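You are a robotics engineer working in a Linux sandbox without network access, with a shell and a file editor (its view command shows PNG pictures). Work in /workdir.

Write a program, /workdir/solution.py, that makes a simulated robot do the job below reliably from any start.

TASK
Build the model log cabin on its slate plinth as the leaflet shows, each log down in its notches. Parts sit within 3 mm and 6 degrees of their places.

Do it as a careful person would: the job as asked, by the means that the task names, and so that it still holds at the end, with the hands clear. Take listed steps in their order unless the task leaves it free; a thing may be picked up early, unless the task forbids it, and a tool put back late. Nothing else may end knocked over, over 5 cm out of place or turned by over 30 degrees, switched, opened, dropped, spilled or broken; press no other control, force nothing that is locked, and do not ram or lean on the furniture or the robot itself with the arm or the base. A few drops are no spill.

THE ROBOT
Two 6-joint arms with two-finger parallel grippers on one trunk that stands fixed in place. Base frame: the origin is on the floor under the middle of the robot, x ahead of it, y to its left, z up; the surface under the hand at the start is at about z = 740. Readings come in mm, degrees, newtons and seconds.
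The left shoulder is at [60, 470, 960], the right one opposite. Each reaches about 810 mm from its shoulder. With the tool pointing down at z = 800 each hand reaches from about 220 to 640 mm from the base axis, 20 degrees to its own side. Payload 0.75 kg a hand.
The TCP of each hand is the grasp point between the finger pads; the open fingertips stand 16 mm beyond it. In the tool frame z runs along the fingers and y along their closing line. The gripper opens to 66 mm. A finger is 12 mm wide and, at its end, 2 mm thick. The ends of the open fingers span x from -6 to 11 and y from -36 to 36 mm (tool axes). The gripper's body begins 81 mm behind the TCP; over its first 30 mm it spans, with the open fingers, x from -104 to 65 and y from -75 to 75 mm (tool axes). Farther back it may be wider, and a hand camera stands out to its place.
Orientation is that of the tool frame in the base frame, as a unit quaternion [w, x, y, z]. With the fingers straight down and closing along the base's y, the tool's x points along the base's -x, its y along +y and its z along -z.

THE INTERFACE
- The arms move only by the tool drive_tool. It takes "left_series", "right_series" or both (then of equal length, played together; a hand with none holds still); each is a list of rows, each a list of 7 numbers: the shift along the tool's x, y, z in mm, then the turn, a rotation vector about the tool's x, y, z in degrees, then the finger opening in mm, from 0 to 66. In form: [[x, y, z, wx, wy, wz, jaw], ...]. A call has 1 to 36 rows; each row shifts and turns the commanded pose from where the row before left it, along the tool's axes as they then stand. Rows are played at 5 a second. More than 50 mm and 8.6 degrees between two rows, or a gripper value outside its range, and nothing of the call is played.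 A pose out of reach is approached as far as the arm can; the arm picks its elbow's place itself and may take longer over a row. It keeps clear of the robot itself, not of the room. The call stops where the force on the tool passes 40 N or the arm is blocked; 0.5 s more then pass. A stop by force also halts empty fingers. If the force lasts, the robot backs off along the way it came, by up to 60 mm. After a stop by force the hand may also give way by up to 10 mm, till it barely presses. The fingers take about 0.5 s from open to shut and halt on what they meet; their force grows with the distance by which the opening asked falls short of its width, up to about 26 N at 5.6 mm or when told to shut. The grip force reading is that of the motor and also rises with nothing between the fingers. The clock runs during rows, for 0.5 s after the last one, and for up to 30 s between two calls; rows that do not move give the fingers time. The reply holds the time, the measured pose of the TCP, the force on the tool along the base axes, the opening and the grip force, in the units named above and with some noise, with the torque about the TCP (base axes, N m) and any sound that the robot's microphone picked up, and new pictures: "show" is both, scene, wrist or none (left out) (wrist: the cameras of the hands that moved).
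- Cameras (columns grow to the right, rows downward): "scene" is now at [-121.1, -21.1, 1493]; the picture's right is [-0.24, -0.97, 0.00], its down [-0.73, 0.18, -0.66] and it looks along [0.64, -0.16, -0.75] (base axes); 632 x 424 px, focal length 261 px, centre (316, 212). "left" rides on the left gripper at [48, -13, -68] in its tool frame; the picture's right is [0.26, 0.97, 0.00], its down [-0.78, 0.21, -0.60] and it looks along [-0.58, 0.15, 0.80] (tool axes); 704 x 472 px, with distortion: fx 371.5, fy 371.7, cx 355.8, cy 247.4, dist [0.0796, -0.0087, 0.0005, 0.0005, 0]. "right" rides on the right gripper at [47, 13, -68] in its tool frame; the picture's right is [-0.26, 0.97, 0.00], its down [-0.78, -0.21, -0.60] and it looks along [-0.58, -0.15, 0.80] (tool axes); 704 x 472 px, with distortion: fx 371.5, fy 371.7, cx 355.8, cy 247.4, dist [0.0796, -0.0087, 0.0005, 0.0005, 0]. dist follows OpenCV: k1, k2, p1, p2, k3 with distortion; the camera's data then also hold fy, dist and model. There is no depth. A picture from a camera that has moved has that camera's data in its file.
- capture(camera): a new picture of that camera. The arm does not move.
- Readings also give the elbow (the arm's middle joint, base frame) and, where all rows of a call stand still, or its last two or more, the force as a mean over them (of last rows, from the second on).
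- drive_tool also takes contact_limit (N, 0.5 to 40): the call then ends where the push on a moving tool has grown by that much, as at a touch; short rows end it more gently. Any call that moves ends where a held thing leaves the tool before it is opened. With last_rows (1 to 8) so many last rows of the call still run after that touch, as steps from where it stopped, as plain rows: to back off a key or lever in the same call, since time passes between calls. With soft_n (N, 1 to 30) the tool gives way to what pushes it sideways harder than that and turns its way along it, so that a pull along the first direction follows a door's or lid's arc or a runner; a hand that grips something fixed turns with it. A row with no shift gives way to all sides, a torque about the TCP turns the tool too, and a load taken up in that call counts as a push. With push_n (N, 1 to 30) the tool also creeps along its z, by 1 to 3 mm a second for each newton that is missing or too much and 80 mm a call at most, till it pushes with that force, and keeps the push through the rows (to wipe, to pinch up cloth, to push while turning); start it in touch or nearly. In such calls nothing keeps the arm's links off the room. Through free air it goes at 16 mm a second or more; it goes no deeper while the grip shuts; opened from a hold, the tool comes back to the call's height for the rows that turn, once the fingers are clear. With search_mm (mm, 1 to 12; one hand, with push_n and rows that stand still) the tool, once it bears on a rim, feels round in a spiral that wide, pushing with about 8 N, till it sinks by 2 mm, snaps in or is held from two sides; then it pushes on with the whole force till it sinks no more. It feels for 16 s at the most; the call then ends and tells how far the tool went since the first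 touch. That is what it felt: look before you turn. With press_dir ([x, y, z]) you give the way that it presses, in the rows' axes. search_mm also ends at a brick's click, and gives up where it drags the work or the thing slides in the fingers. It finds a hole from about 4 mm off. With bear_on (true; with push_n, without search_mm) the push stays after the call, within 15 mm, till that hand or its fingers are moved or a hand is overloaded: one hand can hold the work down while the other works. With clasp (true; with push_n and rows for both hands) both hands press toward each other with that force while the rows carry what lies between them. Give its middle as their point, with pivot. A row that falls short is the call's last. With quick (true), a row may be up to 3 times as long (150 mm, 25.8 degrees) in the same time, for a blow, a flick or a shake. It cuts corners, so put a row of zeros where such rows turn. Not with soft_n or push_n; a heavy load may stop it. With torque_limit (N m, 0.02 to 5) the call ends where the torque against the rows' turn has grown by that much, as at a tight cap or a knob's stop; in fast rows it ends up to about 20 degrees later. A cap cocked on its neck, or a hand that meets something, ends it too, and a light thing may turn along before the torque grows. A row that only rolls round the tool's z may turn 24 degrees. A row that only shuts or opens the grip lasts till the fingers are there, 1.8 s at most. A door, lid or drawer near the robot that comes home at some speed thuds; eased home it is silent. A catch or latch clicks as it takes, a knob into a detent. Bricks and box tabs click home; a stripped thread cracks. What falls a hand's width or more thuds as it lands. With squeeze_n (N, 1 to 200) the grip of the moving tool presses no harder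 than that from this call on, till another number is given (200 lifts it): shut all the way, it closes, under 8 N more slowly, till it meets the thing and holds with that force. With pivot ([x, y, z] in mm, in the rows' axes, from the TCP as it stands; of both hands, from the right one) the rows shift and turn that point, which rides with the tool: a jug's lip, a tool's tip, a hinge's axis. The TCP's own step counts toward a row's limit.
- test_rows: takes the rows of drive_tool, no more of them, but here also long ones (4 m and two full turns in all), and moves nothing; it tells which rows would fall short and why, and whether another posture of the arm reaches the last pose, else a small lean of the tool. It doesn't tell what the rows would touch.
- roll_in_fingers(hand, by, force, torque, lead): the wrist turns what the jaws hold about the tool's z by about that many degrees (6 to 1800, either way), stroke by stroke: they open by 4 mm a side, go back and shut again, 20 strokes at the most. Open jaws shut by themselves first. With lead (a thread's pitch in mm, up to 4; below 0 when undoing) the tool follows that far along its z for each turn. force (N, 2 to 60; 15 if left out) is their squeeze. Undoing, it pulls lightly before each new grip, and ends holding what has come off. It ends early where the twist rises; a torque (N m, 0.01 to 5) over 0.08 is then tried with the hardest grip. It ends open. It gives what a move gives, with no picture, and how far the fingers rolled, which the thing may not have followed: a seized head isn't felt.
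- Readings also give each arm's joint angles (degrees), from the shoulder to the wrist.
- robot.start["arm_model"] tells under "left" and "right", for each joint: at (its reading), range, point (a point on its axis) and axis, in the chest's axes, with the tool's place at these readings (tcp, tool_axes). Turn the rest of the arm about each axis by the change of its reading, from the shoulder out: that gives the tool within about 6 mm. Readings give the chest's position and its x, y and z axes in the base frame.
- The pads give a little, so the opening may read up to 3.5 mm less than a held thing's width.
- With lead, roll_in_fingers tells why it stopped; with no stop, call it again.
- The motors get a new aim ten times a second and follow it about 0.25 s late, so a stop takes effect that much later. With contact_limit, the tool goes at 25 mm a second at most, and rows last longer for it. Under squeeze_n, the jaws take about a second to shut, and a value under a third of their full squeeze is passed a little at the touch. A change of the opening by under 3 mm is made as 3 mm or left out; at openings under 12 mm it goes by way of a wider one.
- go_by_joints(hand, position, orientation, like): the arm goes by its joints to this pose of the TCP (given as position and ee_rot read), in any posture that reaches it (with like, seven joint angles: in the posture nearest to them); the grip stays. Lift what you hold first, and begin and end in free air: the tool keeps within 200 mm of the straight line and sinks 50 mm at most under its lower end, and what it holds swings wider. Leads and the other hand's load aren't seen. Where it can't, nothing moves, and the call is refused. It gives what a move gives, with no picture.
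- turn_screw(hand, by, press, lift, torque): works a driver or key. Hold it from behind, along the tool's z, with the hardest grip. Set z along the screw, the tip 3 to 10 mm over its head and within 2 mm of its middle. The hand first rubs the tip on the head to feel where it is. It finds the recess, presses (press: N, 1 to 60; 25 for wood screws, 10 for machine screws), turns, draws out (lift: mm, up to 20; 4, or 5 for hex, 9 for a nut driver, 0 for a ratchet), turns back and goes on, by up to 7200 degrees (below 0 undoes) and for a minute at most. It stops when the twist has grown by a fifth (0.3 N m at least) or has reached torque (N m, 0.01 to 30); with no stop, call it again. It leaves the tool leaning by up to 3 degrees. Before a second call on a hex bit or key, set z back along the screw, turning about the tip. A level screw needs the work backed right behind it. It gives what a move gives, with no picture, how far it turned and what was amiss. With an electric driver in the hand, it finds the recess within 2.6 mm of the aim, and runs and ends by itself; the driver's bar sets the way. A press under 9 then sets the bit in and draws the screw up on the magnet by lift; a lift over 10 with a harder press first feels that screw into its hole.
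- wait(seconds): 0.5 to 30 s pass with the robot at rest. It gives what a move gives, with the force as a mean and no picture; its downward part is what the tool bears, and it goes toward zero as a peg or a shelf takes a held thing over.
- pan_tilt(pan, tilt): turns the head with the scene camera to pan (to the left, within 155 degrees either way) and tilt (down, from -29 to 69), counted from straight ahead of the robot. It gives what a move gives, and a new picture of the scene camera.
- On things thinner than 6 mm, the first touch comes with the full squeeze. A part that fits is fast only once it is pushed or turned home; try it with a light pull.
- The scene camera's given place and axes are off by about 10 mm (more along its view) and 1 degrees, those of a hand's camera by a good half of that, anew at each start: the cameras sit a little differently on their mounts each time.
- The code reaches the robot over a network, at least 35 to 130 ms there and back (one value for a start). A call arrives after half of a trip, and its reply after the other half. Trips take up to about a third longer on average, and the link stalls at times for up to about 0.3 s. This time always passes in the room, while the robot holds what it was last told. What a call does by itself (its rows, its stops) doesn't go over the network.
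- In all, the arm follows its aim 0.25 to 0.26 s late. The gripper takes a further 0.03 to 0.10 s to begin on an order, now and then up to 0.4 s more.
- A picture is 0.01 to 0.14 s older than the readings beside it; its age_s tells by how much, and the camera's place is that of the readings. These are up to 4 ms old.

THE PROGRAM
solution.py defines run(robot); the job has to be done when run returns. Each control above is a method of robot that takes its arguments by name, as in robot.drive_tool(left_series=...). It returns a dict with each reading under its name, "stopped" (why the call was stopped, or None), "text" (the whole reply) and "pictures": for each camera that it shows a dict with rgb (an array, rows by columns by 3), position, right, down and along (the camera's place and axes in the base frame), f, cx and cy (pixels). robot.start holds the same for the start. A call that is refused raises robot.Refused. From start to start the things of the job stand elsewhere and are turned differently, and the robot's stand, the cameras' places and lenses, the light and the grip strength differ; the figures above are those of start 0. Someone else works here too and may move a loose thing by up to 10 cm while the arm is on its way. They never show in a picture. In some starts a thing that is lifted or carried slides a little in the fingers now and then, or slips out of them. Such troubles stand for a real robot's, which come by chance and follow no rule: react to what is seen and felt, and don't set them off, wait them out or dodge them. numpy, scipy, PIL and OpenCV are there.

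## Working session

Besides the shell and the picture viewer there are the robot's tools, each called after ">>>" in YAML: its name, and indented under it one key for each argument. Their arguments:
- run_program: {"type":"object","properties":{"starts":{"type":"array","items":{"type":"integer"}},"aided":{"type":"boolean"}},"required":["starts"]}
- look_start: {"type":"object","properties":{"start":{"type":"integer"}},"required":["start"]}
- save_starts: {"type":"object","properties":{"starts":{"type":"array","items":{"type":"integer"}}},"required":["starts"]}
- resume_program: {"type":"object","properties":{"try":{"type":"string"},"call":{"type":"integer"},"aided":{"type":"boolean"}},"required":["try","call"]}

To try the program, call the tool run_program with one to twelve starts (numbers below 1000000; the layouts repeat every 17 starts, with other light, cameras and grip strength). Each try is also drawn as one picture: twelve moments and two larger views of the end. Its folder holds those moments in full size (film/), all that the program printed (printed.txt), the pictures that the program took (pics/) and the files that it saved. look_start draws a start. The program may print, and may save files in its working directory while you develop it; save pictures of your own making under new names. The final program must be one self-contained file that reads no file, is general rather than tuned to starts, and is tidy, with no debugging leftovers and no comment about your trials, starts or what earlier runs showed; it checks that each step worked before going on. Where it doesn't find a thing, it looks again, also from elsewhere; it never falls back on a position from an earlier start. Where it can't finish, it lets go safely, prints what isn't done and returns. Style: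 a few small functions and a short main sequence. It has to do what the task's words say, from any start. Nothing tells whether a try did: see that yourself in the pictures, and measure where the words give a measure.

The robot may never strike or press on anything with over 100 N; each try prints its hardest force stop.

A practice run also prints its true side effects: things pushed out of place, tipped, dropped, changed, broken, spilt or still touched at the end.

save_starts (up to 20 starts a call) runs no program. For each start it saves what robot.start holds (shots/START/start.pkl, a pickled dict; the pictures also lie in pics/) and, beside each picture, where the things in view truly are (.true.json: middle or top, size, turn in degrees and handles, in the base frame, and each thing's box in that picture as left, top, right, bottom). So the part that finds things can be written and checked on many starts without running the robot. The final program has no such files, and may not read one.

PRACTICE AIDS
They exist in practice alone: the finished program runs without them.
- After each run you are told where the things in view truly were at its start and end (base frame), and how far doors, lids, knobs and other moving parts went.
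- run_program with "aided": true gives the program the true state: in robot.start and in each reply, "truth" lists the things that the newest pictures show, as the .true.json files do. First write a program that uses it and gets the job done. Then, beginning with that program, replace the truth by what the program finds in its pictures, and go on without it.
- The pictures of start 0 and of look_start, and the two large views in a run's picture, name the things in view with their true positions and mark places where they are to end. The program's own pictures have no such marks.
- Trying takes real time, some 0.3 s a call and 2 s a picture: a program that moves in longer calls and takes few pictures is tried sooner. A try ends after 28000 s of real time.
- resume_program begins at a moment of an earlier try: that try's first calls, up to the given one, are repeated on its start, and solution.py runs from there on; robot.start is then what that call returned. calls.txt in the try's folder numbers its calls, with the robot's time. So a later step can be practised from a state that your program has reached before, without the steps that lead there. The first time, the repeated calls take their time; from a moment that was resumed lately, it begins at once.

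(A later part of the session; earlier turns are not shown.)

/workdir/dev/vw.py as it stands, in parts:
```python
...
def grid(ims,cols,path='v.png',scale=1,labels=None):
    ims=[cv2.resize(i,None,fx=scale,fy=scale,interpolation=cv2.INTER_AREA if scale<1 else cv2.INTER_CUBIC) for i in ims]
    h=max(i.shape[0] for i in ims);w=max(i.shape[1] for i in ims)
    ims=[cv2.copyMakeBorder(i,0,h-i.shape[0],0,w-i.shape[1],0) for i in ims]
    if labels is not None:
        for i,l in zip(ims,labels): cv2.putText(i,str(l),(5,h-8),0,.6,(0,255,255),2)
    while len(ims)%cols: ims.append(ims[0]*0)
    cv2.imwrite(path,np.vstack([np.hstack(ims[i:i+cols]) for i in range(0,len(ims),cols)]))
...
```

```bash
cd /workdir/dev && cat core.py && cat shapes1.py && cat base0.py
```

```text
import itertools
import cv2
import numpy as np
from scipy.spatial import ConvexHull
from scipy.spatial.transform import Rotation
inv, norm = np.linalg.inv, np.linalg.norm
X, Y, Z = np.eye(3)

def unit(v):
    return v / np.maximum(norm(v, axis=-1, keepdims=True), 1e-9)
def rot(v):
    return cv2.Rodrigues(np.radians(np.asarray(v, float)))[0]
def pose(p=(0, 0, 0), R=None):
    T = np.eye(4)
    T[:3, 3] = p
    if R is not None:
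        T[:3, :3] = R
    return T
def apply(T, p):
    return np.asarray(p) @ T[:3, :3].T + T[:3, 3]
def nudge(T, d):
    return pose(T[:3, 3] + d[:3], rot(d[3:6]) @ T[:3, :3])
def gap_to(A, B):
    return np.r_[A[:3, 3] - B[:3, 3], Rotation.from_matrix(A[:3, :3] @ B[:3, :3].T).as_rotvec(degrees=True)]

WOOD, LOG, SLATE, WHITE, GREY, PALE, RED, GREEN, GOLD, BLUE, BLACK = range(11)
# log red/green, log green/blue, usual brightness, spread of hue
PAINT = np.array([[.2, .29, 150, .06], [.48, .33, 130, .09], [-.05, .03, 110, .05], [.02, .03, 200, .05],
                  [-.02, -.04, 100, .05], [-.02, -.02, 140, .05], [.72, .17, 90, .13], [-.3, .25, 80, .1],
                  [.2, 1., 140, .3], [-.4, -.55, 70, .25], [.02, .03, 35, .12]])
RGB = unit(np.exp(np.c_[PAINT[:, 0], 0 * PAINT[:, 0], -PAINT[:, 1]]))

def box(x, y, z):
    return np.array(list(itertools.product(*[v if np.ndim(v) else (-v, v) for v in (x, y, z)])), float)

class Shape:
    def __init__(self, pieces, step=2.):
        self.pieces = pieces
        self.paint = np.array([m for m, _ in pieces])
        self.corners = np.vstack([v for _, v in pieces])
        planes, rows, first = [], [], 0
        for _, v in pieces:
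            eq = ConvexHull(v).equations
            eq = eq[[i for i in range(len(eq)) if not (np.abs(eq[:i] - eq[i]).max(1, initial=0) < 1e-3).any()]]
            on = np.abs(v @ eq[:, :3].T + eq[:, 3]) < 1e-3
            for a, b in itertools.combinations(range(len(eq)), 2):
                k = np.flatnonzero(on[:, a] & on[:, b])
                if len(k) > 1:
                    i, j = max(itertools.combinations(k, 2), key=lambda e: norm(v[e[0]] - v[e[1]]))
                    n = int(norm(v[i] - v[j]) / step + .4)
                    n = min(n, 12 + n // 3)
                    rows += [(first + i, first + j, (s + .5) / n) for s in range(n)]
            planes.append(eq)
            first += len(v)
        self.starts = np.cumsum([0] + [len(e) for e in planes[:-1]])
        self.planes = np.vstack(planes).astype(np.float32)
        rows = np.array(rows)
        a, b = self.corners[rows[:, 0].astype(int)], self.corners[rows[:, 1].astype(int)]
        P, D = a + (b - a) * rows[:, 2:], unit(b - a)
        u = unit(np.cross(D, [.31, .57, .76]))
        ring = np.array([self.paint_at(P + .2 * (np.cos(t) * u + np.sin(t) * np.cross(D, u)))
                         for t in np.arange(24) * np.pi / 12])
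        free = (ring < 0).sum(0)
        keep = (free > 0) & ((free != 12) | (np.where(ring < 0, 99, ring).min(0) != ring.max(0)))
        self.points, self.tangents, self.rows = P[keep], D[keep], rows[keep]

    def clearances(self, p):
        return np.maximum.reduceat(p @ self.planes[:, :3].T + self.planes[:, 3], self.starts, 1)

    def paint_at(self, p):
        d = self.clearances(p)
        return np.where(d.min(1) < 1e-3, self.paint[d.argmin(1)], -1)

    def cast(self, T, rays):
        """Depth, paint and normal of the first surface on rays from the camera; T is the pose in the camera."""
        N = (self.planes[:, :3] @ T[:3, :3].T).astype(np.float32)
        slope = rays.astype(np.float32) @ N.T + np.float32(1e-12)
        t = (N @ T[:3, 3] - self.planes[:, 3]).astype(np.float32) / slope
        front = np.where(slope < 0, t, -np.inf)
        enter = np.maximum.reduceat(front, self.starts, 1)
        leave = np.minimum.reduceat(np.where(slope < 0, np.inf, t), self.starts, 1)
        enter[(enter > leave) | (enter < 0)] = np.inf
        depth = enter.min(1)
        return depth, self.paint[enter.argmin(1)], N[(front == depth[:, None]).argmax(1)]

def cast(scene, rays):
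    depth, paint, normal = np.full(len(rays), 1e4), np.full(len(rays), WOOD), np.zeros((len(rays), 3))
    for shape, T in scene:
        c = apply(T, shape.corners)
        if c[:, 2].max() < 5:
            continue
        c = c[:, :2] / np.maximum(c[:, 2:], .1)
        k = np.flatnonzero(((rays[:, :2] > c.min(0)) & (rays[:, :2] < c.max(0))).all(1))
        if len(k):
            d, m, n = shape.cast(T, rays[k])
            near = d < depth[k]
            k = k[near]
            depth[k], paint[k], normal[k] = d[near], m[near], n[near]
    return depth, paint, normal

def hues(rgb):
    v = np.log(np.maximum(rgb, 0) + 4)
    return v[..., :2] - v[..., 1:]

def wood_balance(rgb):
    f = cv2.blur(rgb.astype(np.float32), (3, 3))
    h = hues(f)[(f[..., 0] > 70) & (f[..., 0] < 245)]
    at = np.array([.23, .35])
    for r in (.12, .1, .08, .06, .05, .04, .04, .04):
        at = h[norm(h - at, axis=1) < r].mean(0)
    return np.exp([.22 - at[0], 0, at[1] - .32])

class View:
    def __init__(self, pic, balance):
        self.f = np.array([pic['f'], pic.get('fy', pic['f'])])
        self.c = np.array([pic['cx'], pic['cy']]) - .5
        rgb = pic['rgb'].astype(np.float32) * balance.astype(np.float32)
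        self.size = rgb.shape[1::-1]
        K = np.array([[self.f[0], 0, self.c[0]], [0, self.f[1], self.c[1]], [0, 0, 1]])
        maps = cv2.initUndistortRectifyMap(K, np.array(pic.get('dist', [0.] * 5)), None, K, self.size, cv2.CV_32F)
        self.rgb = cv2.remap(rgb, *maps, cv2.INTER_CUBIC, borderMode=cv2.BORDER_REPLICATE)
        self.valid = cv2.erode(cv2.remap(np.ones(rgb.shape[:2], np.uint8), *maps, cv2.INTER_NEAREST), np.ones((9, 9)), borderValue=0)
        self.T = pose(pic['position'], Rotation.from_matrix(np.array([pic['right'], pic['down'], pic['along']]).T).as_matrix())
        self._paint = None

    def pixels(self, p):
        return p[..., :2] / np.maximum(p[..., 2:], 1) * self.f + self.c

    def rays(self, uv):
        return np.concatenate([(uv - self.c) / self.f, np.ones(np.shape(uv)[:-1] + (1,))], -1)

    def at(self, image, uv):
        k = np.clip(np.round(uv), 0, np.array(self.size) - 1).astype(int)
        return image[k[..., 1], k[..., 0]]

    @property
    def paint(self):
        if self._paint is None:
            f = cv2.GaussianBlur(self.rgb, (0, 0), 1)
            h = hues(f)
            cost = np.array([((h - p[:2].astype(np.float32)) ** 2).sum(2) / p[3] ** 2 / 2 + 2 * np.log(p[3]) for p in PAINT[:BLACK]])
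            self._paint = cost.argmin(0).astype(np.uint8)
        return self._paint

    def outline(self, shape, T, others=()):
        """The shape's edge points that this camera sees: index, pixel, normal, paint inside and outside."""
        p = apply(T, shape.points)
        uv = self.pixels(p)
        k = np.flatnonzero((p[:, 2] > 20) & (self.at(self.valid, uv) > 0))
        scene = [(shape, T), *others]
        k = k[cast(scene, p[k] / p[k, 2:])[0] > p[k, 2] - .5]
        t = self.pixels(p[k] + shape.tangents[k] @ T[:3, :3].T) - uv[k]
        n = unit(t[:, ::-1] * [1, -1])
        d, m, N = (a.reshape(4, len(k), *a.shape[1:]) for a in
                   cast(scene, self.rays(np.vstack([uv[k] + s * n for s in (-.3, .3, -2.5, 2.5)]))))
        flip = d[1] < d[0]
        plain = (m[0] == m[1]) & ((N[0] * N[1]).sum(1) > .8) & (np.abs(d[0] - d[1]) < 4)
        crowded = (m[0] != m[2]) | (m[1] != m[3]) | (m[0] == m[1]) & (np.minimum((N[0] * N[2]).sum(1), (N[1] * N[3]).sum(1)) < .8)
        ok = ~plain & ~crowded & (norm(t, axis=1) * p[k, 2] > .3 * self.f[0])
        n[flip] *= -1
        return k[ok], uv[k][ok], n[ok], np.where(flip, m[1], m[0])[ok], np.where(flip, m[0], m[1])[ok]

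    def edges(self, uv, n, inner, outer, reach):
        """Candidate edges along each normal: their offsets in pixels and their merits from 0 to 1."""
        s = np.arange(-reach - 4, reach + 5.)
        at = uv[:, None] + s[:, None] * n[:, None]
        t = n[:, None, ::-1] * [1, -1]
        c = sum(cv2.remap(self.rgb, (at + a * t).astype(np.float32), None, cv2.INTER_LINEAR, borderMode=cv2.BORDER_REPLICATE) for a in (-1.3, 0, 1.3)) / 3
        a, b = RGB[inner], RGB[outer]
        tint = a - b * (a * b).sum(1)[:, None]
        dark = (inner == BLACK) | (outer == BLACK)
        by_hue = (norm(tint, axis=1) > .08) & ~dark
        axis = np.where(by_hue[:, None], tint / np.maximum((tint ** 2).sum(1), 1e-6)[:, None], 3 ** -.5)
        signal = np.einsum('nsc,nc->ns', c, axis)
        before, after = (c[:, :-6] + c[:, 1:-5]) / 2, (c[:, 5:-1] + c[:, 6:]) / 2
        level = np.where(by_hue[:, None], norm(before, axis=2), np.maximum(norm(before, axis=2), norm(after, axis=2)))
        drop = signal[:, 2:-4] - signal[:, 4:-2]
        ratio = np.log(PAINT[inner, 2] / PAINT[outer, 2])[:, None]
        drop = np.where(by_hue[:, None], drop, np.where(np.abs(ratio) > .8, drop * np.sign(ratio), np.abs(drop)))
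        strength = np.maximum(drop, 0) / (level + 30) / np.where(by_hue, .25, .08)[:, None]
        like = [np.exp(-((hues(side) - PAINT[m, None, :2]) ** 2).sum(2) / (8 * PAINT[m, 3:] ** 2)) for side, m in ((before, inner), (after, outer))]
        merit = strength ** 2 / (1 + strength ** 2) * like[0] * (.2 + .8 * like[1])
        l, m, r = drop[:, :-2], drop[:, 1:-1], drop[:, 2:]
        peak = (m > l) & (m >= r)
        offset = s[4:-4] + np.where(peak, .5 * (l - r) / np.minimum(l - 2 * m + r, -1e-6), 0)
        return offset, merit[:, 1:-1] * peak

def pick(offset, merit, at, width):
    """Blends the candidates near the expected offset: the offset found and its weight."""
    w = merit * np.exp(-(offset - at[:, None]) ** 2 / (2 * width ** 2))
    total = w.sum(1)
    return (w * offset).sum(1) / (total + 1e-9), total / (total + .15)

def slopes(view, p, n):
    """How far camera points p move along the picture normals n per mm."""
    g = n * view.f / p[:, 2:]
    return np.c_[g, -(g * p[:, :2]).sum(1) / p[:, 2]]
from shapes0 import *
import shapes0
PAR1=dict(rl=90.,rw=69.3,re=3.,rh=43.,bx0=-90.,bx1=34.,bw=5.5,bh=60.,cx=53.,co=16.8,ci=12.5,ch=58.,cz=44.,
 mw=10.5,mh=43.,mc=13.,mt=47.,tw=16.5,tt=3.,th=60.,ww=8.,wz0=33.,wz1=49.,hx=21.5,hy=8.,hz=10.,
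 fr=3.,f0=91.,f1=103.,f2=115.,f3=127.,fb=5.,qx=13.,qz=19.,tx=160.,ty=146.,ux=160.,uy=146.,tz=9.,dz0=13.)
def pieces(kind,p):
    if kind=='roof':
        o=[]
        for s in(1,-1): o.append((GREY,np.array([(x,s*y,z) for x in(-p['rl'],p['rl']) for y,z in((0,p['rh']),(p['rw'],p['re']),(p['rw']-1.7,0),(0,p['rh']-4))])))
        o.append((RED,box((p['bx0'],p['bx1']),p['bw'],(p['rh']-4,p['bh']))))
        c,a,w=p['cx'],p['co'],p['co']-p['ci']
        o+=[(PALE,v) for v in frame((c-a,c+a),(-a,a),w,w,(p['rh']-10,p['ch']))]
        o.append((PALE,box((c-a+w,c+a-w),a-w,(p['rh']-10,p['cz']))))
        return o
    if kind=='chimney': return [(RED,box(p['mw'],p['mw'],(0,p['mh']))),(WHITE,box(p['mc'],p['mc'],(p['mh'],p['mt'])))]
    if kind=='door': return [(GREEN,box(p['tw'],p['tt'],(0,p['th']))),(WHITE,box(p['ww'],p['tt']+.05,(p['wz0'],p['wz1'])))]
    if kind=='holder': return [(WOOD,v) for v in frame((-p['hx'],p['hx']),(-p['hy'],p['hy']),3.5,3.5,(0,p['hz']))]
    if kind=='block': return [(WOOD,box(p['qx'],p['qx'],(0,p['qz'])))]
    if kind=='flag':
        t=np.radians([-75,-45,-15,15,45,75])
        return [(m,prism(p['fr'],z,12)) for m,z in((WHITE,(0,p['f0'])),(GOLD,(p['f0'],p['f1'])),(BLUE,(p['f1'],p['f2'])),(WHITE,(p['f2'],p['f3']-3)))]+[(GOLD,prism(p['fb']*np.cos(t),p['f3']+p['fb']*np.sin(t),12))]
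    if kind=='trayl': return [(WOOD,box(p['tx'],p['ty'],(0,p['tz'])))]
    if kind=='trayr': return [(WOOD,box(p['ux'],p['uy'],(0,p['tz'])))]
    o=shapes0.pieces(kind,p)
    if kind=='plinth':
        o.append((BLACK,prism(p['kh'],(p['kz']-1,p['kz']+.02))+[p['kx'],p['ky'],0]))
    return o
import numpy as np, pickle, time, os
from scipy.spatial.transform import Rotation as Rot
def pose(p,R):
    T=np.eye(4);T[:3,:3]=R;T[:3,3]=p;return T
def rv(v): return Rot.from_rotvec(np.radians(v)).as_matrix()
DOWN=np.diag([-1.,1,-1])
def down(p,yaw=0,pitch=0,roll=0):
    return pose(p,rv([0,0,yaw])@rv([0,-pitch,0])@rv([roll,0,0])@DOWN)
def read(r,h):
    q=r[h+'_ee_rot'];return pose(r[h+'_position'],Rot.from_quat([*q[1:],q[0]]).as_matrix())
LOG=[]
class Arm:
    def __init__(s,robot,h):
        s.robot,s.h=robot,h;s.T=read(robot.start,h);s.cmd=s.T.copy();s.jaw=66
    def rows(s,goal,step=30,turn=7):
        d=goal[:3,3]-s.cmd[:3,3];w=Rot.from_matrix(s.cmd[:3,:3].T@goal[:3,:3]).as_rotvec(degrees=True)
        n=max(1,int(np.ceil(max(np.linalg.norm(d)/step,np.linalg.norm(w)/turn))))
        out=[]
        for i in range(n):
            R=s.cmd[:3,:3]@rv(w*i/n)
            out.append([*map(float,R.T@d/n),*map(float,w/n),s.jaw])
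        s.cmd=goal.copy()
        return out
    def drive(s,rows,**k):
        r=s.robot.drive_tool(**{s.h+'_series':rows},**k);s.T=read(r,s.h);LOG.append((s.h,s.cmd.copy(),r));return r
    def go(s,goal,step=30,turn=7,rest=2,**k):
        r=s.drive(s.rows(goal,step,turn)+[[0]*6+[s.jaw]]*rest,**k)
        e=s.T[:3,3]-s.cmd[:3,3];w=Rot.from_matrix(s.T[:3,:3]@s.cmd[:3,:3].T).as_rotvec(degrees=True)
        print(len(LOG),s.h,'t',r['time'],'cmd',s.cmd[:3,3].round(1),'err',e.round(1),w.round(1),'F',r[s.h+'_wrist_force'],r[s.h+'_joint angles'],r[s.h+'_finger_gap'],r['stopped'])
        return r
def dump(): pickle.dump(LOG,open('log.pkl','wb'))
class Kin:
    def __init__(s,start,h):
        m=start['arm_model'][h];k=[0,1,3,4,5,6]
        s.q0=np.array(m['at'])[k];s.range=np.array(m['range'])[k]
        s.P=np.array(m['point'])[k]+[0,0,960];s.A=np.array(m['axis'])[k];s.A/=np.linalg.norm(s.A,axis=1)[:,None]
        s.T0=pose(np.array(m['tcp'])+[0,0,960],Rot.from_matrix(np.array(m['tool_axes']).T).as_matrix())
    def fk(s,q):
        T=np.eye(4);P=[];A=[]
        for p,a,d in zip(s.P,s.A,q-s.q0):
            P.append(T[:3,:3]@p+T[:3,3]);A.append(T[:3,:3]@a)
            R=rv(a*d);T=T@pose(p-R@p,R)
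        T=T@s.T0;P=np.array(P);A=np.array(A)
        return T,np.vstack([np.cross(A,T[:3,3]-P).T*np.pi/180,A.T]),P
    def ik(s,G,q):
        q=np.array(q,float)
        for i in range(60):
            T,J,_=s.fk(q);e=np.r_[G[:3,3]-T[:3,3],Rot.from_matrix(G[:3,:3]@T[:3,:3].T).as_rotvec(degrees=True)]
            if np.abs(e).max()<.01: return q
            d=np.linalg.solve(J.T@J+.01*np.eye(6),J.T@e);q=np.clip(q+d/max(1,np.abs(d).max()/15),s.range[:,0],s.range[:,1])
        return None
def joints(r,h): return np.array(r[h+'_joint angles'])[[0,1,3,4,5,6]]
def lookat(start,h,p,dist,yaw,pitch=0,roll=0,px=(355,150)):
    c=start['pictures'][h];C=pose(c['position'],np.array([c['right'],c['down'],c['along']]).T)
    X=np.linalg.inv(read(start,h))@C
    d=np.array([(px[0]-c['cx'])/c['f'],(px[1]-c['cy'])/c['f'],1]);d*=dist/np.linalg.norm(d)
    T=down([0,0,0],yaw,pitch,roll);T[:3,3]=np.array(p)-T[:3,:3]@(X[:3,:3]@d+X[:3,3]);return T
```

```bash
cd /workdir/dev && for f in shapes0.py ba.py t4.py t5.py t11.py dv.py vw.py surv.py exp2.py exp3.py; do echo "#### $f"; cat $f; done
```

```text
#### shapes0.py
from core import *
PAR=dict(lw=9.75,lh=9.5,lf=4.,lv=4.,nl=57.5,ns=40.,nw=11.,nt=12.5,nz=4.75,pz=10.,sz=5.,
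  px=120.,py=95.,oy=0.,ox=0.,kx=-95.,ky=-70.,kr=11.,kz=35.,kh=5.,dx=20.,dy0=-50.,dy1=-64.,dz=20.,dw=3.,dwx=3.,ex=20.,ey=-78.,ez=15.,
  gw=9.5,gh=45.,ge=12.,gn=12.,gb=11.,gz=32.,gl=62.5,gu=4.75)
def log_pieces(p,half,notch,floor=None):
    w,h,f,v=p['lw'],p['lh'],p['lf'],p['lv'];nz=p['nz'];wn=w-(nz-v)*(w-f)/(h-v)
    def ring(pts):
        return np.array([(x,sy*y,sz*z) for x,y,z in pts for sy in(1,-1) for sz in (1,-1)])
    out=[ring([(s*half,y,z) for s in(1,-1) for y,z in((w,v),(wn,nz))])]
    for sz in (1,-1):
        for a0,a1,b0,b1 in((-notch+p['nw'],notch-p['nw'],-notch+p['nt'],notch-p['nt']),(notch+p['nw'],half,notch+p['nt'],half),(-half,-notch-p['nw'],-half,-notch-p['nt'])):
            out.append(np.vstack([box((a0,a1),wn,[sz*nz]),box((b0,b1),f,[sz*h])]))
    return [(LOG,v) for v in out]
def prism(r,z,n=16):
    t=np.arange(n)*2*np.pi/n
    return np.array([(a*np.cos(b),a*np.sin(b),c) for a,c in zip(np.broadcast_to(r,len(z)),z) for b in t])
def frame(x,y,wx,wy,z):
    return [box(x,(y[0],y[0]+wy),z),box(x,(y[1]-wy,y[1]),z),box((x[0],x[0]+wx),(y[0]+wy,y[1]-wy),z),box((x[1]-wx,x[1]),(y[0]+wy,y[1]-wy),z)]
def pieces(kind,p):
    if kind=='long': return log_pieces(p,80,p['nl'])
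    if kind=='short': return log_pieces(p,62.5,p['ns'])
    if kind=='plinth':
        o=[(SLATE,box(p['px'],p['py'],(0,p['pz'])))]
        for s in(1,-1): o+=[(m,v+[p['ox'],p['oy']+s*p['ns'],p['pz']+p['sz']]) for m,v in log_pieces(p,80,p['nl'])]
        o.append((WHITE,prism(p['kr'],(p['pz'],p['kz']))+[p['kx'],p['ky'],0]))
        o+=[(WHITE,v) for v in frame((-p['dx'],p['dx']),(p['dy1'],p['dy0']),p['dwx'],p['dw'],(p['pz'],p['dz']))]
        o.append((WHITE,box(p['ex'],(p['ey'],p['dy1']),(p['pz'],p['ez']))))
        return o
    if kind=='gable':
        def top(x): return p['gh']+(p['ge']-p['gh'])*(x-p['gn'])/(p['gl']-p['gn'])
        def slab(pts): return np.array([(x,y,z) for x,z in pts for y in(-p['gw'],p['gw'])])
        u=p['gu'];n=p['ns']
        o=[slab([(-p['gb'],u),(p['gb'],u),(p['gb'],p['gz']),(-p['gb'],p['gz'])]),slab([(-n+p['nw'],u),(n-p['nw'],u),(n-p['nt'],0),(-n+p['nt'],0)])]
        for s in(1,-1):
            o+=[slab([(p['gb'],u),(p['gl'],u),(p['gl'],p['ge']),(p['gn'],p['gh']),(p['gb'],p['gh']-2.5)])*[s,1,1],slab([(n+p['nw'],u),(p['gl'],u),(p['gl'],0),(n+p['nt'],0)])*[s,1,1]]
        return [(LOG,v) for v in o]
#### ba.py
from dv import *
import pickle,json,time
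def static_mask(views):
    m=np.percentile(np.array([v.rgb.max(2) for v in views]),70,axis=0)<85
    m=cv2.dilate(cv2.morphologyEx(m.astype(np.uint8),cv2.MORPH_CLOSE,np.ones((9,9))),np.ones((11,11)))
    for v in views: v.valid=v.valid*(1-m)
def ba(views,cams,objs,par,pieces,free,widths,osig,csig=(10,10,10,4,4,4),psig=3,only=None,verbose=True,obj0=None,cam0=None):
    """objs: [kind,T]"""
    par0=dict(par);obj0=obj0 or [T.copy() for _,T in objs];cam0=cam0 or [v.T for v in views]
    nv,no,nf=len(views),len(objs),len(free);N=6*nv+6*no+nf
    for width in widths:
        kinds=set(k for k,_ in objs);S={k:Shape(pieces(k,par)) for k in kinds};dP={}
        for k in kinds:
            r=S[k].rows;d=[]
            for f in free:
                q=dict(par);q[f]+=.01;V=(np.vstack([v for _,v in pieces(k,q)])-S[k].corners)/.01
                d.append(V[r[:,0].astype(int)]*(1-r[:,2:])+V[r[:,1].astype(int)]*r[:,2:])
            dP[k]=np.array(d).reshape(nf,len(r),3)
        M=[]
        for i,v in enumerate(views):
            sc=[(S[k],inv(cams[i])@T) for k,T in objs]
            for j,(s,T) in enumerate(sc):
                idx,uv,n,a,b=v.outline(s,T,sc[:j]+sc[j+1:]+getattr(v,'extra',[]))
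                p=apply(T,s.points[idx]);ok=p[:,2]<520
                if width>2.5 and not only: ok&=a!=b
                if ok.sum()<3: continue
                idx,uv,n,a,b,p=idx[ok],uv[ok],n[ok],a[ok],b[ok],p[ok]
                off,mer=v.edges(uv,n,a,b,int(width*2.5+2))
                g=slopes(v,p,n)@cams[i][:3,:3].T;pw=apply(cams[i],p);To=objs[j][1]
                J=np.c_[-g,-np.cross(pw-cams[i][:3,3],g)*np.pi/180,g,np.cross(pw-To[:3,3],g)*np.pi/180,np.einsum('fnc,nc->nf',dP[objs[j][0]][:,idx],g@To[:3,:3])]
                M.append((np.r_[6*i:6*i+6,6*nv+6*j:6*nv+6*j+6,N-nf:N],J,off,mer,i))
        sig=np.r_[np.tile(csig,nv),np.ravel(osig),np.full(nf,psig)]
        e0=np.r_[np.ravel([gap_to(a,c) for a,c in zip(cam0,cams)]),np.ravel([gap_to(a,o[1]) for a,o in zip(obj0,objs)]),[par0[f]-par[f] for f in free]]
        x=np.zeros(N)
        for it in range(8):
            H=np.diag(1/sig**2);B=e0/sig**2;st=np.zeros((nv,3))
            for k,J,off,mer,i in M:
                o,w=pick(off,mer,J@x[k],width);st[i]+=[len(w),w.sum(),(w*(o-J@x[k])**2).sum()];w=w/max(width,1)**2
                H[np.ix_(k,k)]+=J.T@(J*w[:,None]);B[k]+=J.T@(w*o)
            x=np.linalg.solve(H,B)
        for i in range(nv): cams[i]=nudge(cams[i],x[6*i:])
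        for j in range(no): objs[j][1]=nudge(objs[j][1],x[6*nv+6*j:])
        for f,d in zip(free,x[N-nf:]): par[f]+=d
        if verbose: print(width,'support %.2f rms %.2f'%(st[:,1].sum()/st[:,0].sum(),np.sqrt(st[:,2].sum()/st[:,1].sum())),flush=True)
    sd=np.sqrt(np.diag(inv(H)))
    print('per view',(st[:,1]/(st[:,0]+1e-9)).round(2))
    print(' '.join(f'{f}={par[f]:.2f}({s:.2f})' for f,s in zip(free,sd[N-nf:])))
    return sd
#### t4.py
from ba import *
from shapes0 import *
L=pickle.load(open('../runs/004_start0/log.pkl','rb'));st=pickle.load(open('../shots/0/start.pkl','rb'))
bal={h:wood_balance(st['pictures'][h]['rgb']) for h in('left','right')}
views=[View(r['pictures'][h],bal[h]) for h,_,r in L]
for h in bal: static_mask([v for v,l in zip(views,L) if l[0]==h])
if __name__=='__main__':
  obj=[]
  for x in json.load(open('../shots/0/pics/000_scene.true.json'))['things']:
    k={'cabin plinth':'plinth'}.get(x['name'],x['name'].split()[0]);c=x['centre']
    obj.append([k,pose([c[0],c[1],{'plinth':740,'gable':749.3}.get(k,758.8)],rot([0,0,x['yaw']]))])
  par=dict(PAR);par.update(oy=12,dy0=-38.5,dy1=-53,ey=-67,kx=-102,ky=-73,pz=12,sz=4.9)
  cams=[v.T.copy() for v in views];osig=[(.3,.3,.1,.01,.01,.3)]*len(obj);o0=[o[1].copy() for o in obj]
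  ba(views,cams,obj,par,pieces,[],(14,10,8,6),osig,obj0=o0)
  ba(views,cams,obj,par,pieces,'oy ox kx ky kr dx dy1 ey ex ge gz ns'.split(),(6,4,3,3),osig,obj0=o0)
  ba(views,cams,obj,par,pieces,[f for f in par if f not in('px','py','lv')],(2,2,1.5,1,1,.7),osig,obj0=o0)
  pickle.dump((cams,obj,par),open('ba0.pkl','wb'))
  S={k:Shape(pieces(k,par)) for k,_ in obj}
  grid([draw(views[i],[(S[k],inv(cams[i])@T) for k,T in obj],2)[0:640,250:1200] for i in(6,9,15,19,29,35)],2)
#### t5.py
from core import *
import pickle,base0
from scipy.optimize import least_squares
np.set_printoptions(suppress=True,linewidth=170,precision=2)
L=pickle.load(open('../runs/004_start0/log.pkl','rb'));st=pickle.load(open('../shots/0/start.pkl','rb'))
cams,obj,par=pickle.load(open('ba1.pkl','rb'))
for h in('right','left'):
    K=base0.Kin(st,h);I=[i for i,l in enumerate(L) if l[0]==h]
    c=st['pictures'][h];X0=inv(base0.read(st,h))@pose(c['position'],Rotation.from_matrix(np.array([c['right'],c['down'],c['along']]).T).as_matrix())
    Q=np.array([K.ik(base0.read(L[i][2],h),base0.joints(L[i][2],h)) for i in I]);QC=np.array([K.ik(L[i][1],q) for i,q in zip(I,Q)])
    dQ=np.sign(np.diff(np.vstack([K.q0,Q]),axis=0))
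    def grav(q):
        T,J,P=K.fk(q);A=J[3:].T;ms=[(1,(P[1]+P[2])/2,.8),(2,P[3],.7),(4,(P[5]+T[:3,3])/2,.8)]
        return np.array([sum(np.cross(c-P[j],[0,0,-9.81*m/1000])@A[j] for k,c,m in ms if k>=j) for j in range(6)])
    G=np.array([grav(q) for q in Q])
    def res(x,mode):
        X=nudge(X0,x[:6]);out=[]
        for q,i,g,d in zip(Q,I,G,dQ):
            dq=x[6:12]*(mode>0)+x[12:18]*g*(mode>1)+x[18:24]*d*(mode>2)+x[30:36]*(q-Q.mean(0))/57*(mode>4)
            B=nudge(np.eye(4),x[24:30]*(mode>3))
            out.append(gap_to(cams[i],B@K.fk(q+dq)[0]@X))
        return np.array(out)
    print(h,'raw',res(np.zeros(36),0).mean(0),res(np.zeros(36),0).std(0))
    for mode in range(6):
        s=least_squares(lambda x:np.r_[(res(x,mode)*[1,1,1,3,3,3]).ravel(),x*.1],np.zeros(36),loss='soft_l1')
        print(mode,res(s.x,mode).std(0));print(s.x.reshape(-1,6)[:mode+1]) if mode in(1,3,5) else 0
        if mode==4: pickle.dump(nudge(X0,s.x[:6]),open(f'X_{h}.pkl','wb'));print('M4',s.x.reshape(-1,6)[:5].tolist().__repr__()[:0],s.x[:30],nudge(X0,s.x[:6])[:3,3])
#### t11.py
from dv import *
import pickle,base0
np.set_printoptions(suppress=True,linewidth=170,precision=2)
par=dict(w0=4.8,sw=.215,y0=0.,sy=.05,t0=1.5,t1=19.,z1=-28.,t2=21.,b=7.,sx=0.,x0=3.,zt=16.)
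def pieces(p,s):
    def sec(z,t,a,b):
        y=p['y0']+p['sy']*(16-z);return [(p['x0']+p['sx']*(16-z)+x,s*yy,z) for x in(a,b) for yy in(y,t)]
    W=lambda z:p['w0']+p['sw']*(16-z)
    o=[]
    for e in(1,-1):
        o.append(np.array(sum([sec(z,t,e*W(z),e*(W(z)-p['b']-2.3)) for z,t in((p['zt'],p['t0']),(p['z1'],p['t1']),(-42,p['t2']))],[])))
    return [(BLACK,v) for v in o]
def knuckle(s):
    return Shape([(BLACK,np.array([(3+e*x,s*y,z) for x,z in((12,-40),(18,-40),(26,-47),(30,-55),(30,-66),(24,-82),(8,-82)) for y in(2,26)])) for e in (1,-1)])
KN={s:knuckle(s) for s in(1,-1)}
if __name__=='__main__':
  G=[]
  for s in range(17):
    st=pickle.load(open(f'../shots/{s}/start.pkl','rb'))
    F=[r for _,_,r in pickle.load(open(f'../runs/005_start{s}/log.pkl','rb'))[2:7]] if s<2 else [st]
    for h in('left','right'):
        b=wood_balance(st['pictures'][h]['rgb']);V=[(View(r['pictures'][h],b),r[h+'_finger_gap']) for r in F]
        X0=inv(base0.read(F[0],h))@V[0][0].T;sig=np.array([4,4,4,.5,.5,.5])
        if s==0: X0=pickle.load(open(f'X_{h}.pkl','rb'));sig=np.array([.3,1,.5,.1,.1,.7])
        G.append([V,X0.copy(),X0,sig])
  for width,free in [(w,[]) for w in(12,9,6,5)]+[(w,list(par)) for w in(5,4,3,2,2,1.5,1,1,.7,.7)]:
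    S={s:Shape(pieces(par,s),1.) for s in(1,-1)};nf=len(free);N=6*len(G)+nf;dP={}
    for s in S:
        r=S[s].rows;d=[]
        for f in free:
            q=dict(par);q[f]+=.001;V=(np.vstack([v for _,v in pieces(q,s)])-S[s].corners)/.001;d.append(V[r[:,0].astype(int)]*(1-r[:,2:])+V[r[:,1].astype(int)]*r[:,2:])
        dP[s]=np.array(d).reshape(nf,len(r),3)
    M=[]
    for i,(V,C,_,_) in enumerate(G):
        for v,g in V:
            for s in S:
                T=inv(C)@pose([0,s*g/2,0]);T2=inv(C)@pose([0,-s*g/2,0]);idx,uv,n,a,b=v.outline(S[s],T,[(KN[s],T),(S[-s],T2),(KN[-s],T2)]);ok=a!=b;idx,uv,n,a,b=idx[ok],uv[ok],n[ok],a[ok],b[ok]
                p=apply(T,S[s].points[idx]);off,mer=v.edges(uv,n,a,b,int(width*2.5+2));gr=slopes(v,p,n)@C[:3,:3].T
                M.append((np.r_[6*i:6*i+6,N-nf:N],np.c_[-gr,-np.cross(p@C[:3,:3].T,gr)*np.pi/180,np.einsum('fnc,nc->nf',dP[s][:,idx],gr)],off,mer,i))
    sig=np.r_[np.ravel([g[3] for g in G]),[.05 if f[0]=='s' else 3 for f in free]];e0=np.r_[np.ravel([gap_to(g[2],g[1]) for g in G]),np.zeros(nf)];x=np.zeros(N)
    for it in range(8):
        H=np.diag(1/sig**2);B=e0/sig**2;stt=np.zeros((len(G),3))
        for k,J,off,mer,i in M:
            o,w=pick(off,mer,J@x[k],width);stt[i]+=[len(w),w.sum(),(w*(o-J@x[k])**2).sum()];w=w/max(width,1)**2/10;H[np.ix_(k,k)]+=J.T@(J*w[:,None]);B[k]+=J.T@(w*o)
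        x=np.linalg.solve(H,B)
    for i,g in enumerate(G): g[1]=nudge(g[1],x[6*i:])
    for f,d in zip(free,x[N-nf:]): par[f]+=d
  print(stt[:,1]/stt[:,0],np.sqrt(stt[:,2].sum()/stt[:,1].sum()),{k:round(float(v),3) for k,v in par.items()})
  D=np.array([gap_to(g[1],g[2]) for g in G]);print(D[:4],D[2:].mean(0),D[2:].std(0),np.abs(D).max(0))
  ims=[]
  for i,k in((0,0),(1,1),(1,3),(3,3),(3,4),(12,0)):
    v,g=G[i][0][k];C=G[i][1];ims.append(draw(v,[(Z_[s],inv(C)@pose([0,s*g/2,0])) for s in S for Z_ in(S,KN)]))
  grid(ims,3,scale=.9)
#### dv.py
from core import *
from vw import grid
COL=[(0,255,255),(0,255,0),(255,0,255),(0,0,255),(255,255,0),(255,128,0),(255,255,255),(255,255,255),(255,0,0),(0,255,255),(0,128,255)]
def draw(v,scene,k=1,others=()):
    im=cv2.resize(np.clip(v.rgb[:,:,::-1],0,255).astype(np.uint8),None,fx=k,fy=k,interpolation=cv2.INTER_CUBIC)
    for i,(s,T) in enumerate(scene):
        idx,uv,n,a,b=v.outline(s,T,list(scene[:i])+list(scene[i+1:])+list(others))
        for p,m,m2 in zip(uv,a,b): cv2.circle(im,tuple(np.round(((p+.5)*k-.5)*8).astype(int).tolist()),5,COL[m] if m!=m2 else (255,0,0),-1,cv2.LINE_AA,3)
    return im
#### vw.py
import pickle,cv2,numpy as np,sys
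def grid(ims,cols,path='v.png',scale=1,labels=None):
    ims=[cv2.resize(i,None,fx=scale,fy=scale,interpolation=cv2.INTER_AREA if scale<1 else cv2.INTER_CUBIC) for i in ims]
    h=max(i.shape[0] for i in ims);w=max(i.shape[1] for i in ims)
    ims=[cv2.copyMakeBorder(i,0,h-i.shape[0],0,w-i.shape[1],0) for i in ims]
    if labels is not None:
        for i,l in zip(ims,labels): cv2.putText(i,str(l),(5,h-8),0,.6,(0,255,255),2)
    while len(ims)%cols: ims.append(ims[0]*0)
    cv2.imwrite(path,np.vstack([np.hstack(ims[i:i+cols]) for i in range(0,len(ims),cols)]))
if __name__=='__main__':
    L=pickle.load(open(sys.argv[1],'rb'));idx=eval(sys.argv[2])
    grid([L[i][2]['pictures'][L[i][0]]['rgb'][:,:,::-1].copy() for i in idx],int(sys.argv[3]),scale=float(sys.argv[4]),labels=idx)
#### surv.py
def plan(st):
    V=[]
    def add(h,p,d,yaws,pitch=0,px=(355,170)):
        for y in yaws: V.append((h,lookat(st,h,p,d,y,pitch,px=px)))
    add('right',[436,-211,755],330,(0,70,140,200),px=(355,150))
    add('right',[400,-217,760],170,(200,140,70,0))
    add('right',[365,-135,765],180,(0,-60))
    add('right',[485,-160,760],160,(-60,))
    add('right',[436,-211,755],300,(-70,))
    add('right',[382,-447,759],300,(-70,0))
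    add('right',[382,-447,759],165,(0,-45,-90))
    add('right',[300,-598,770],195,(-90,-130,-180))
    add('right',[455,-598,785],230,(-150,-90,-40,0,45,90))
    add('right',[505,-598,800],170,(90,0))
    add('right',[300,-598,770],195,(45,0,-45))
    add('right',[400,-500,760],350,(0,))
    add('left',[400,100,755],340,(0,-60))
    add('left',[323,109,759],170,(-90,-45,0))
    add('left',[369,-26,775],200,(-20,-60,-100),pitch=10)
    add('left',[443,-12,775],190,(-100,-70,-40),pitch=20)
    add('left',[527,-23,810],200,(-40,-70),pitch=35)
    add('left',[400,200,755],360,(-60,))
    add('right',[436,-211,755],360,(60,))
    add('right',[527,-23,810],200,(50,80),pitch=30)
    add('right',[443,-12,775],200,(100,60),pitch=15)
    add('right',[369,-26,775],190,(20,60,100),pitch=15)
    add('right',[369,-26,775],220,(150,),pitch=0)
    return V
def run(robot):
    A={h:Arm(robot,h) for h in('left','right')}
    K={h:Kin(robot.start,h) for h in A};q={h:joints(robot.start,h) for h in A}
    for h,T in plan(robot.start):
        g=K[h].ik(T,q[h])
        if g is None: continue
        q[h]=g;A[h].go(T,rest=3,show='wrist')
    dump()
#### exp2.py
def run(robot):
    A={h:Arm(robot,h) for h in('left','right')};R,L=A['right'],A['left']
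    K={h:Kin(robot.start,h) for h in A}
    L.go(down([450,330,950],-30));R.go(down([560,-640,950],0))
    for g in (66,50,34,20,8,0,30):
        L.jaw=R.jaw=g
        r=robot.drive_tool(left_series=[[0]*6+[g]]*3,right_series=[[0]*6+[g]]*3,show='wrist');LOG.append(('both',None,r))
    R.go(down([330,-90,960],0))
    L.go(lookat(robot.start,'left',[330,-90,1000],260,-75,54,px=(355,200)))
    for y in (0,45,90,135,180):
        R.go(down([330,-90,960],y));LOG.append(('left',None,robot.capture(camera='left')))
    L.go(down([330,250,960],0))
    rng=np.random.default_rng(1);k=K['right']
    for p,yaw in(([430,-200,900],0),([330,-330,900],90),([520,-120,900],60)):
        r=R.go(down(p,yaw));q=k.ik(R.cmd,joints(r,'right'))
        sg=np.ones(6)
        for rep in range(4):
            sg=-sg if rep!=2 else np.array([1,-1,1,-1,1,-1.])
            for s in (2,0,.05,.05,.05,.1,.1,.3,1):
                q=q+sg*s;R.go(k.fk(q)[0],rest=1)
        for rep in range(3):
            q=q+rng.normal(0,.5,6);rows=[]
            for i in range(12): rows+=R.rows(k.fk(q+(-1)**i*np.array([.9,1.6,1.6,.8,.8,.8])*(1-i/12))[0],50,8)
            rows+=R.rows(k.fk(q)[0]);R.drive(rows)
    dump()
#### exp3.py
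def run(robot):
    R=Arm(robot,'right');L=Arm(robot,'left');L.go(down([330,280,960],0))
    def step(d,w=(0,0,0),rest=3,**k):
        g=R.cmd.copy();g[:3,3]+=d;g[:3,:3]=rv(w)@g[:3,:3];R.go(g,rest=rest,**k)
    for p in ([520,-120,900],[430,-200,850]):
        R.go(down(p,60))
        for i in range(12): step([.001,0,0])
        for i in range(12): step([.03*(-1)**i,0,0])
        for i in range(12): step([0,0,0],[0,0,.2*(-1)**i])
        for i in range(12): step([0,0,0],[0,0,3*(-1)**i])
        for i in range(24): step([-.2,-.15,0])
        for i in range(12): step([0,0,-1],contact_limit=10)
    dump()
```

View /workdir/start0/pics/000_scene.png

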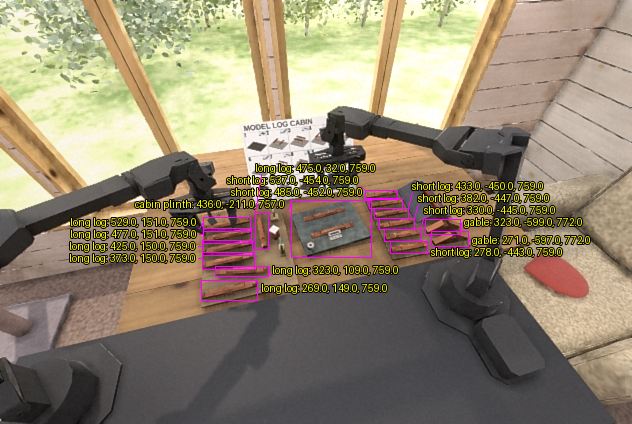

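View /workdir/start0/pics/000_right.png

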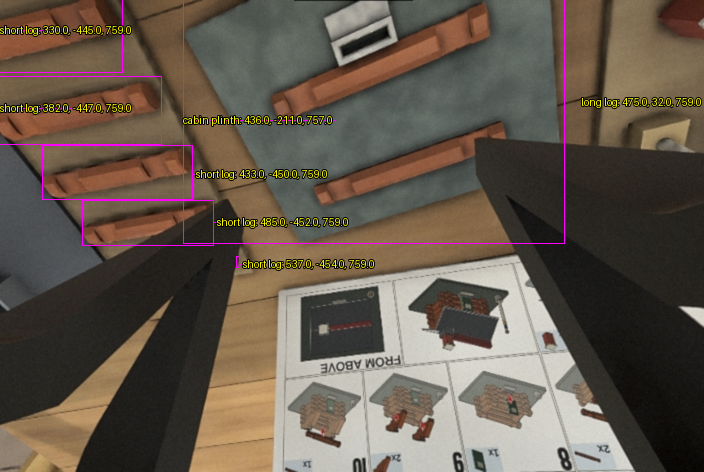

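View /workdir/start0/pics/000_left.png

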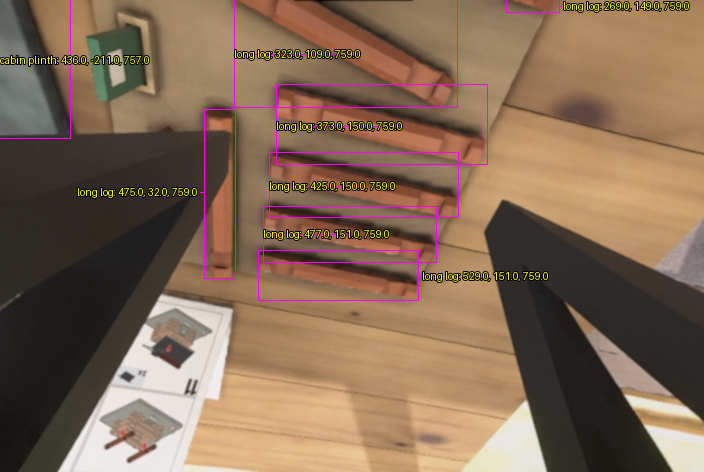

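```bash
cd /workdir/dev && python -c "
import pickle,cv2,numpy as np
from vw import grid
L=pickle.load(open('../runs/003_start0/log.pkl','rb'))
print(len(L))
ims=[];lab=[]
for i,l in enumerate(L):
    for k,p in l[2]['pictures'].items():
        ims.append(p['rgb'][:,:,::-1].copy());lab.append(f'{i}{k}')
grid(ims,4,scale=.5,labels=lab)
print(pickle.load(open('ba1.pkl','rb'))[2])
"
```

```text
58
{'lw': np.float64(9.847311937276059), 'lh': np.float64(9.32457060430843), 'lf': np.float64(4.493341738509622), 'lv': 4.0, 'nl': np.float64(58.056436748934296), 'ns': np.float64(40.15865959784665), 'nw': np.float64(10.768525244780934), 'nt': np.float64(10.428432777046272), 'nz': np.float64(5.053661717500604), 'pz': np.float64(12.677602526565735), 'sz': np.float64(0.4750675998331872), 'px': np.float64(119.87705097418377), 'py': np.float64(94.84232025199579), 'oy': np.float64(12.290690247436315), 'ox': np.float64(-0.03771403319889095), 'kx': np.float64(-97.08183648308976), 'ky': np.float64(-72.11588287650333), 'kr': np.float64(11.116373383630153), 'kz': np.float64(31.305430180374195), 'kh': np.float64(4.3284160684996715), 'dx': np.float64(21.522120680604537), 'dy0': np.float64(-38.69581571731819), 'dy1': np.float64(-54.10301196941292), 'dz': np.float64(23.10423273112101), 'dw': np.float64(4.238197572697544), 'dwx': np.float64(3.9784256847839345), 'ex': np.float64(21.338972733390587), 'ey': np.float64(-68.27149383566243), 'ez': np.float64(18.0706312691605), 'gw': np.float64(9.651673562164984), 'gh': np.float64(44.73066611107772), 'ge': np.float64(13.471754712770851), 'gn': np.float64(10.716456423931195), 'gb': np.float64(10.96409852933925), 'gz': np.float64(28.892857517171826), 'gl': np.float64(62.42520091992756), 'gu': np.float64(3.0620511345850234), 'rl': np.float64(90.27808869792086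), 'rw': np.float64(70.21466391062155), 're': np.float64(4.270889073815334), 'rh': np.float64(47.921753781540204), 'bx0': -90.0, 'bx1': np.float64(31.838570253088225), 'bw': np.float64(5.689342311579712), 'bh': np.float64(62.766847011306965), 'cx': np.float64(52.071165443399), 'co': np.float64(16.088432052903936), 'ci': np.float64(11.470406671244502), 'ch': np.float64(60.83191512860052), 'cz': np.float64(48.90398043962179), 'mw': np.float64(10.91714298460529), 'mh': np.float64(43.480610591886375), 'mc': np.float64(12.971230241056016), 'mt': np.float64(46.94058645980928), 'tw': np.float64(16.6899352058238), 'tt': np.float64(2.856672985440561), 'th': np.float64(57.516335925176406), 'ww': np.float64(9.33255344798404), 'wz0': np.float64(34.97851516204691), 'wz1': np.float64(51.079572926901946), 'hx': np.float64(22.834517245010804), 'hy': np.float64(8.700910510651669), 'hz': np.float64(10.165470690118514), 'fr': np.float64(4.151380511836272), 'f0': np.float64(92.14468679942047), 'f1': np.float64(103.70878327823529), 'f2': np.float64(116.3024758461051), 'f3': np.float64(126.88640169326527), 'fb': np.float64(4.882288690678761), 'qx': np.float64(13.98512806259238), 'qz': np.float64(19.537158585040846), 'tx': np.float64(160.24039505092014), 'ty': np.float64(145.70018795125182), 'ux': np.float64(159.5210526247472), 'uy': np.float64(145.95749600538673), 'tz': np.float64(8.151595507564158), 'dz0': np.float64(13.0)}
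```

View /workdir/dev/v.png

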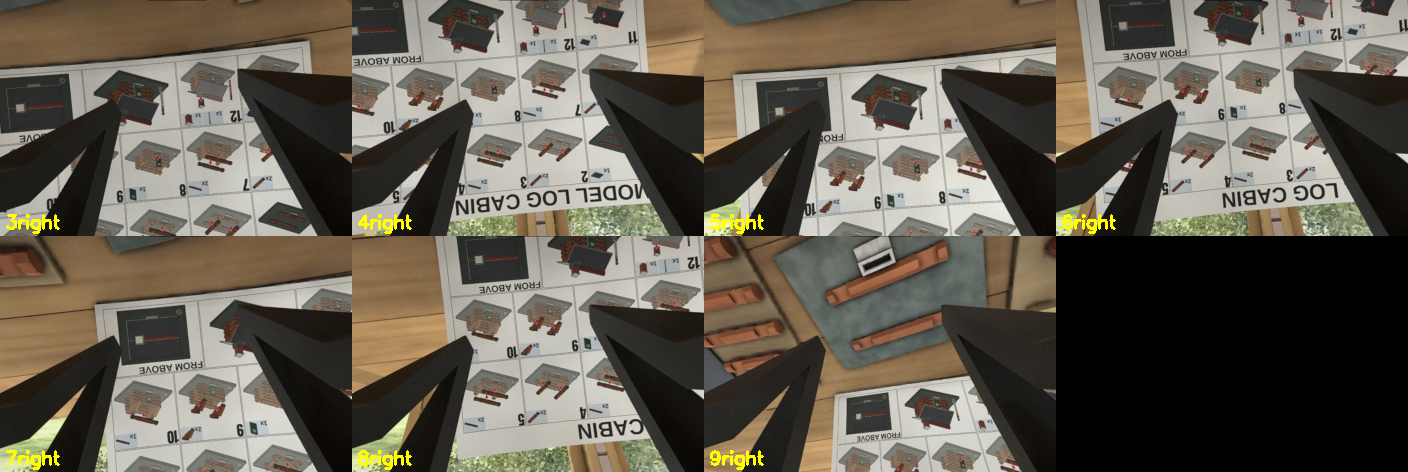

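```bash
cd /workdir/dev && python -c "
import pickle,cv2,numpy as np
from vw import grid
L=pickle.load(open('../runs/003_start0/log.pkl','rb'))
a=L[7][2]['pictures']['right']['rgb'][130:280,210:460,::-1][::-1,::-1]
b=L[5][2]['pictures']['right']['rgb'][125:275,250:500,::-1][::-1,::-1]
g=lambda a:(255*(a/255.)**.55).astype(np.uint8)
grid([g(a),g(b)],2,scale=3.5)
"
```

```text
(no output)
```

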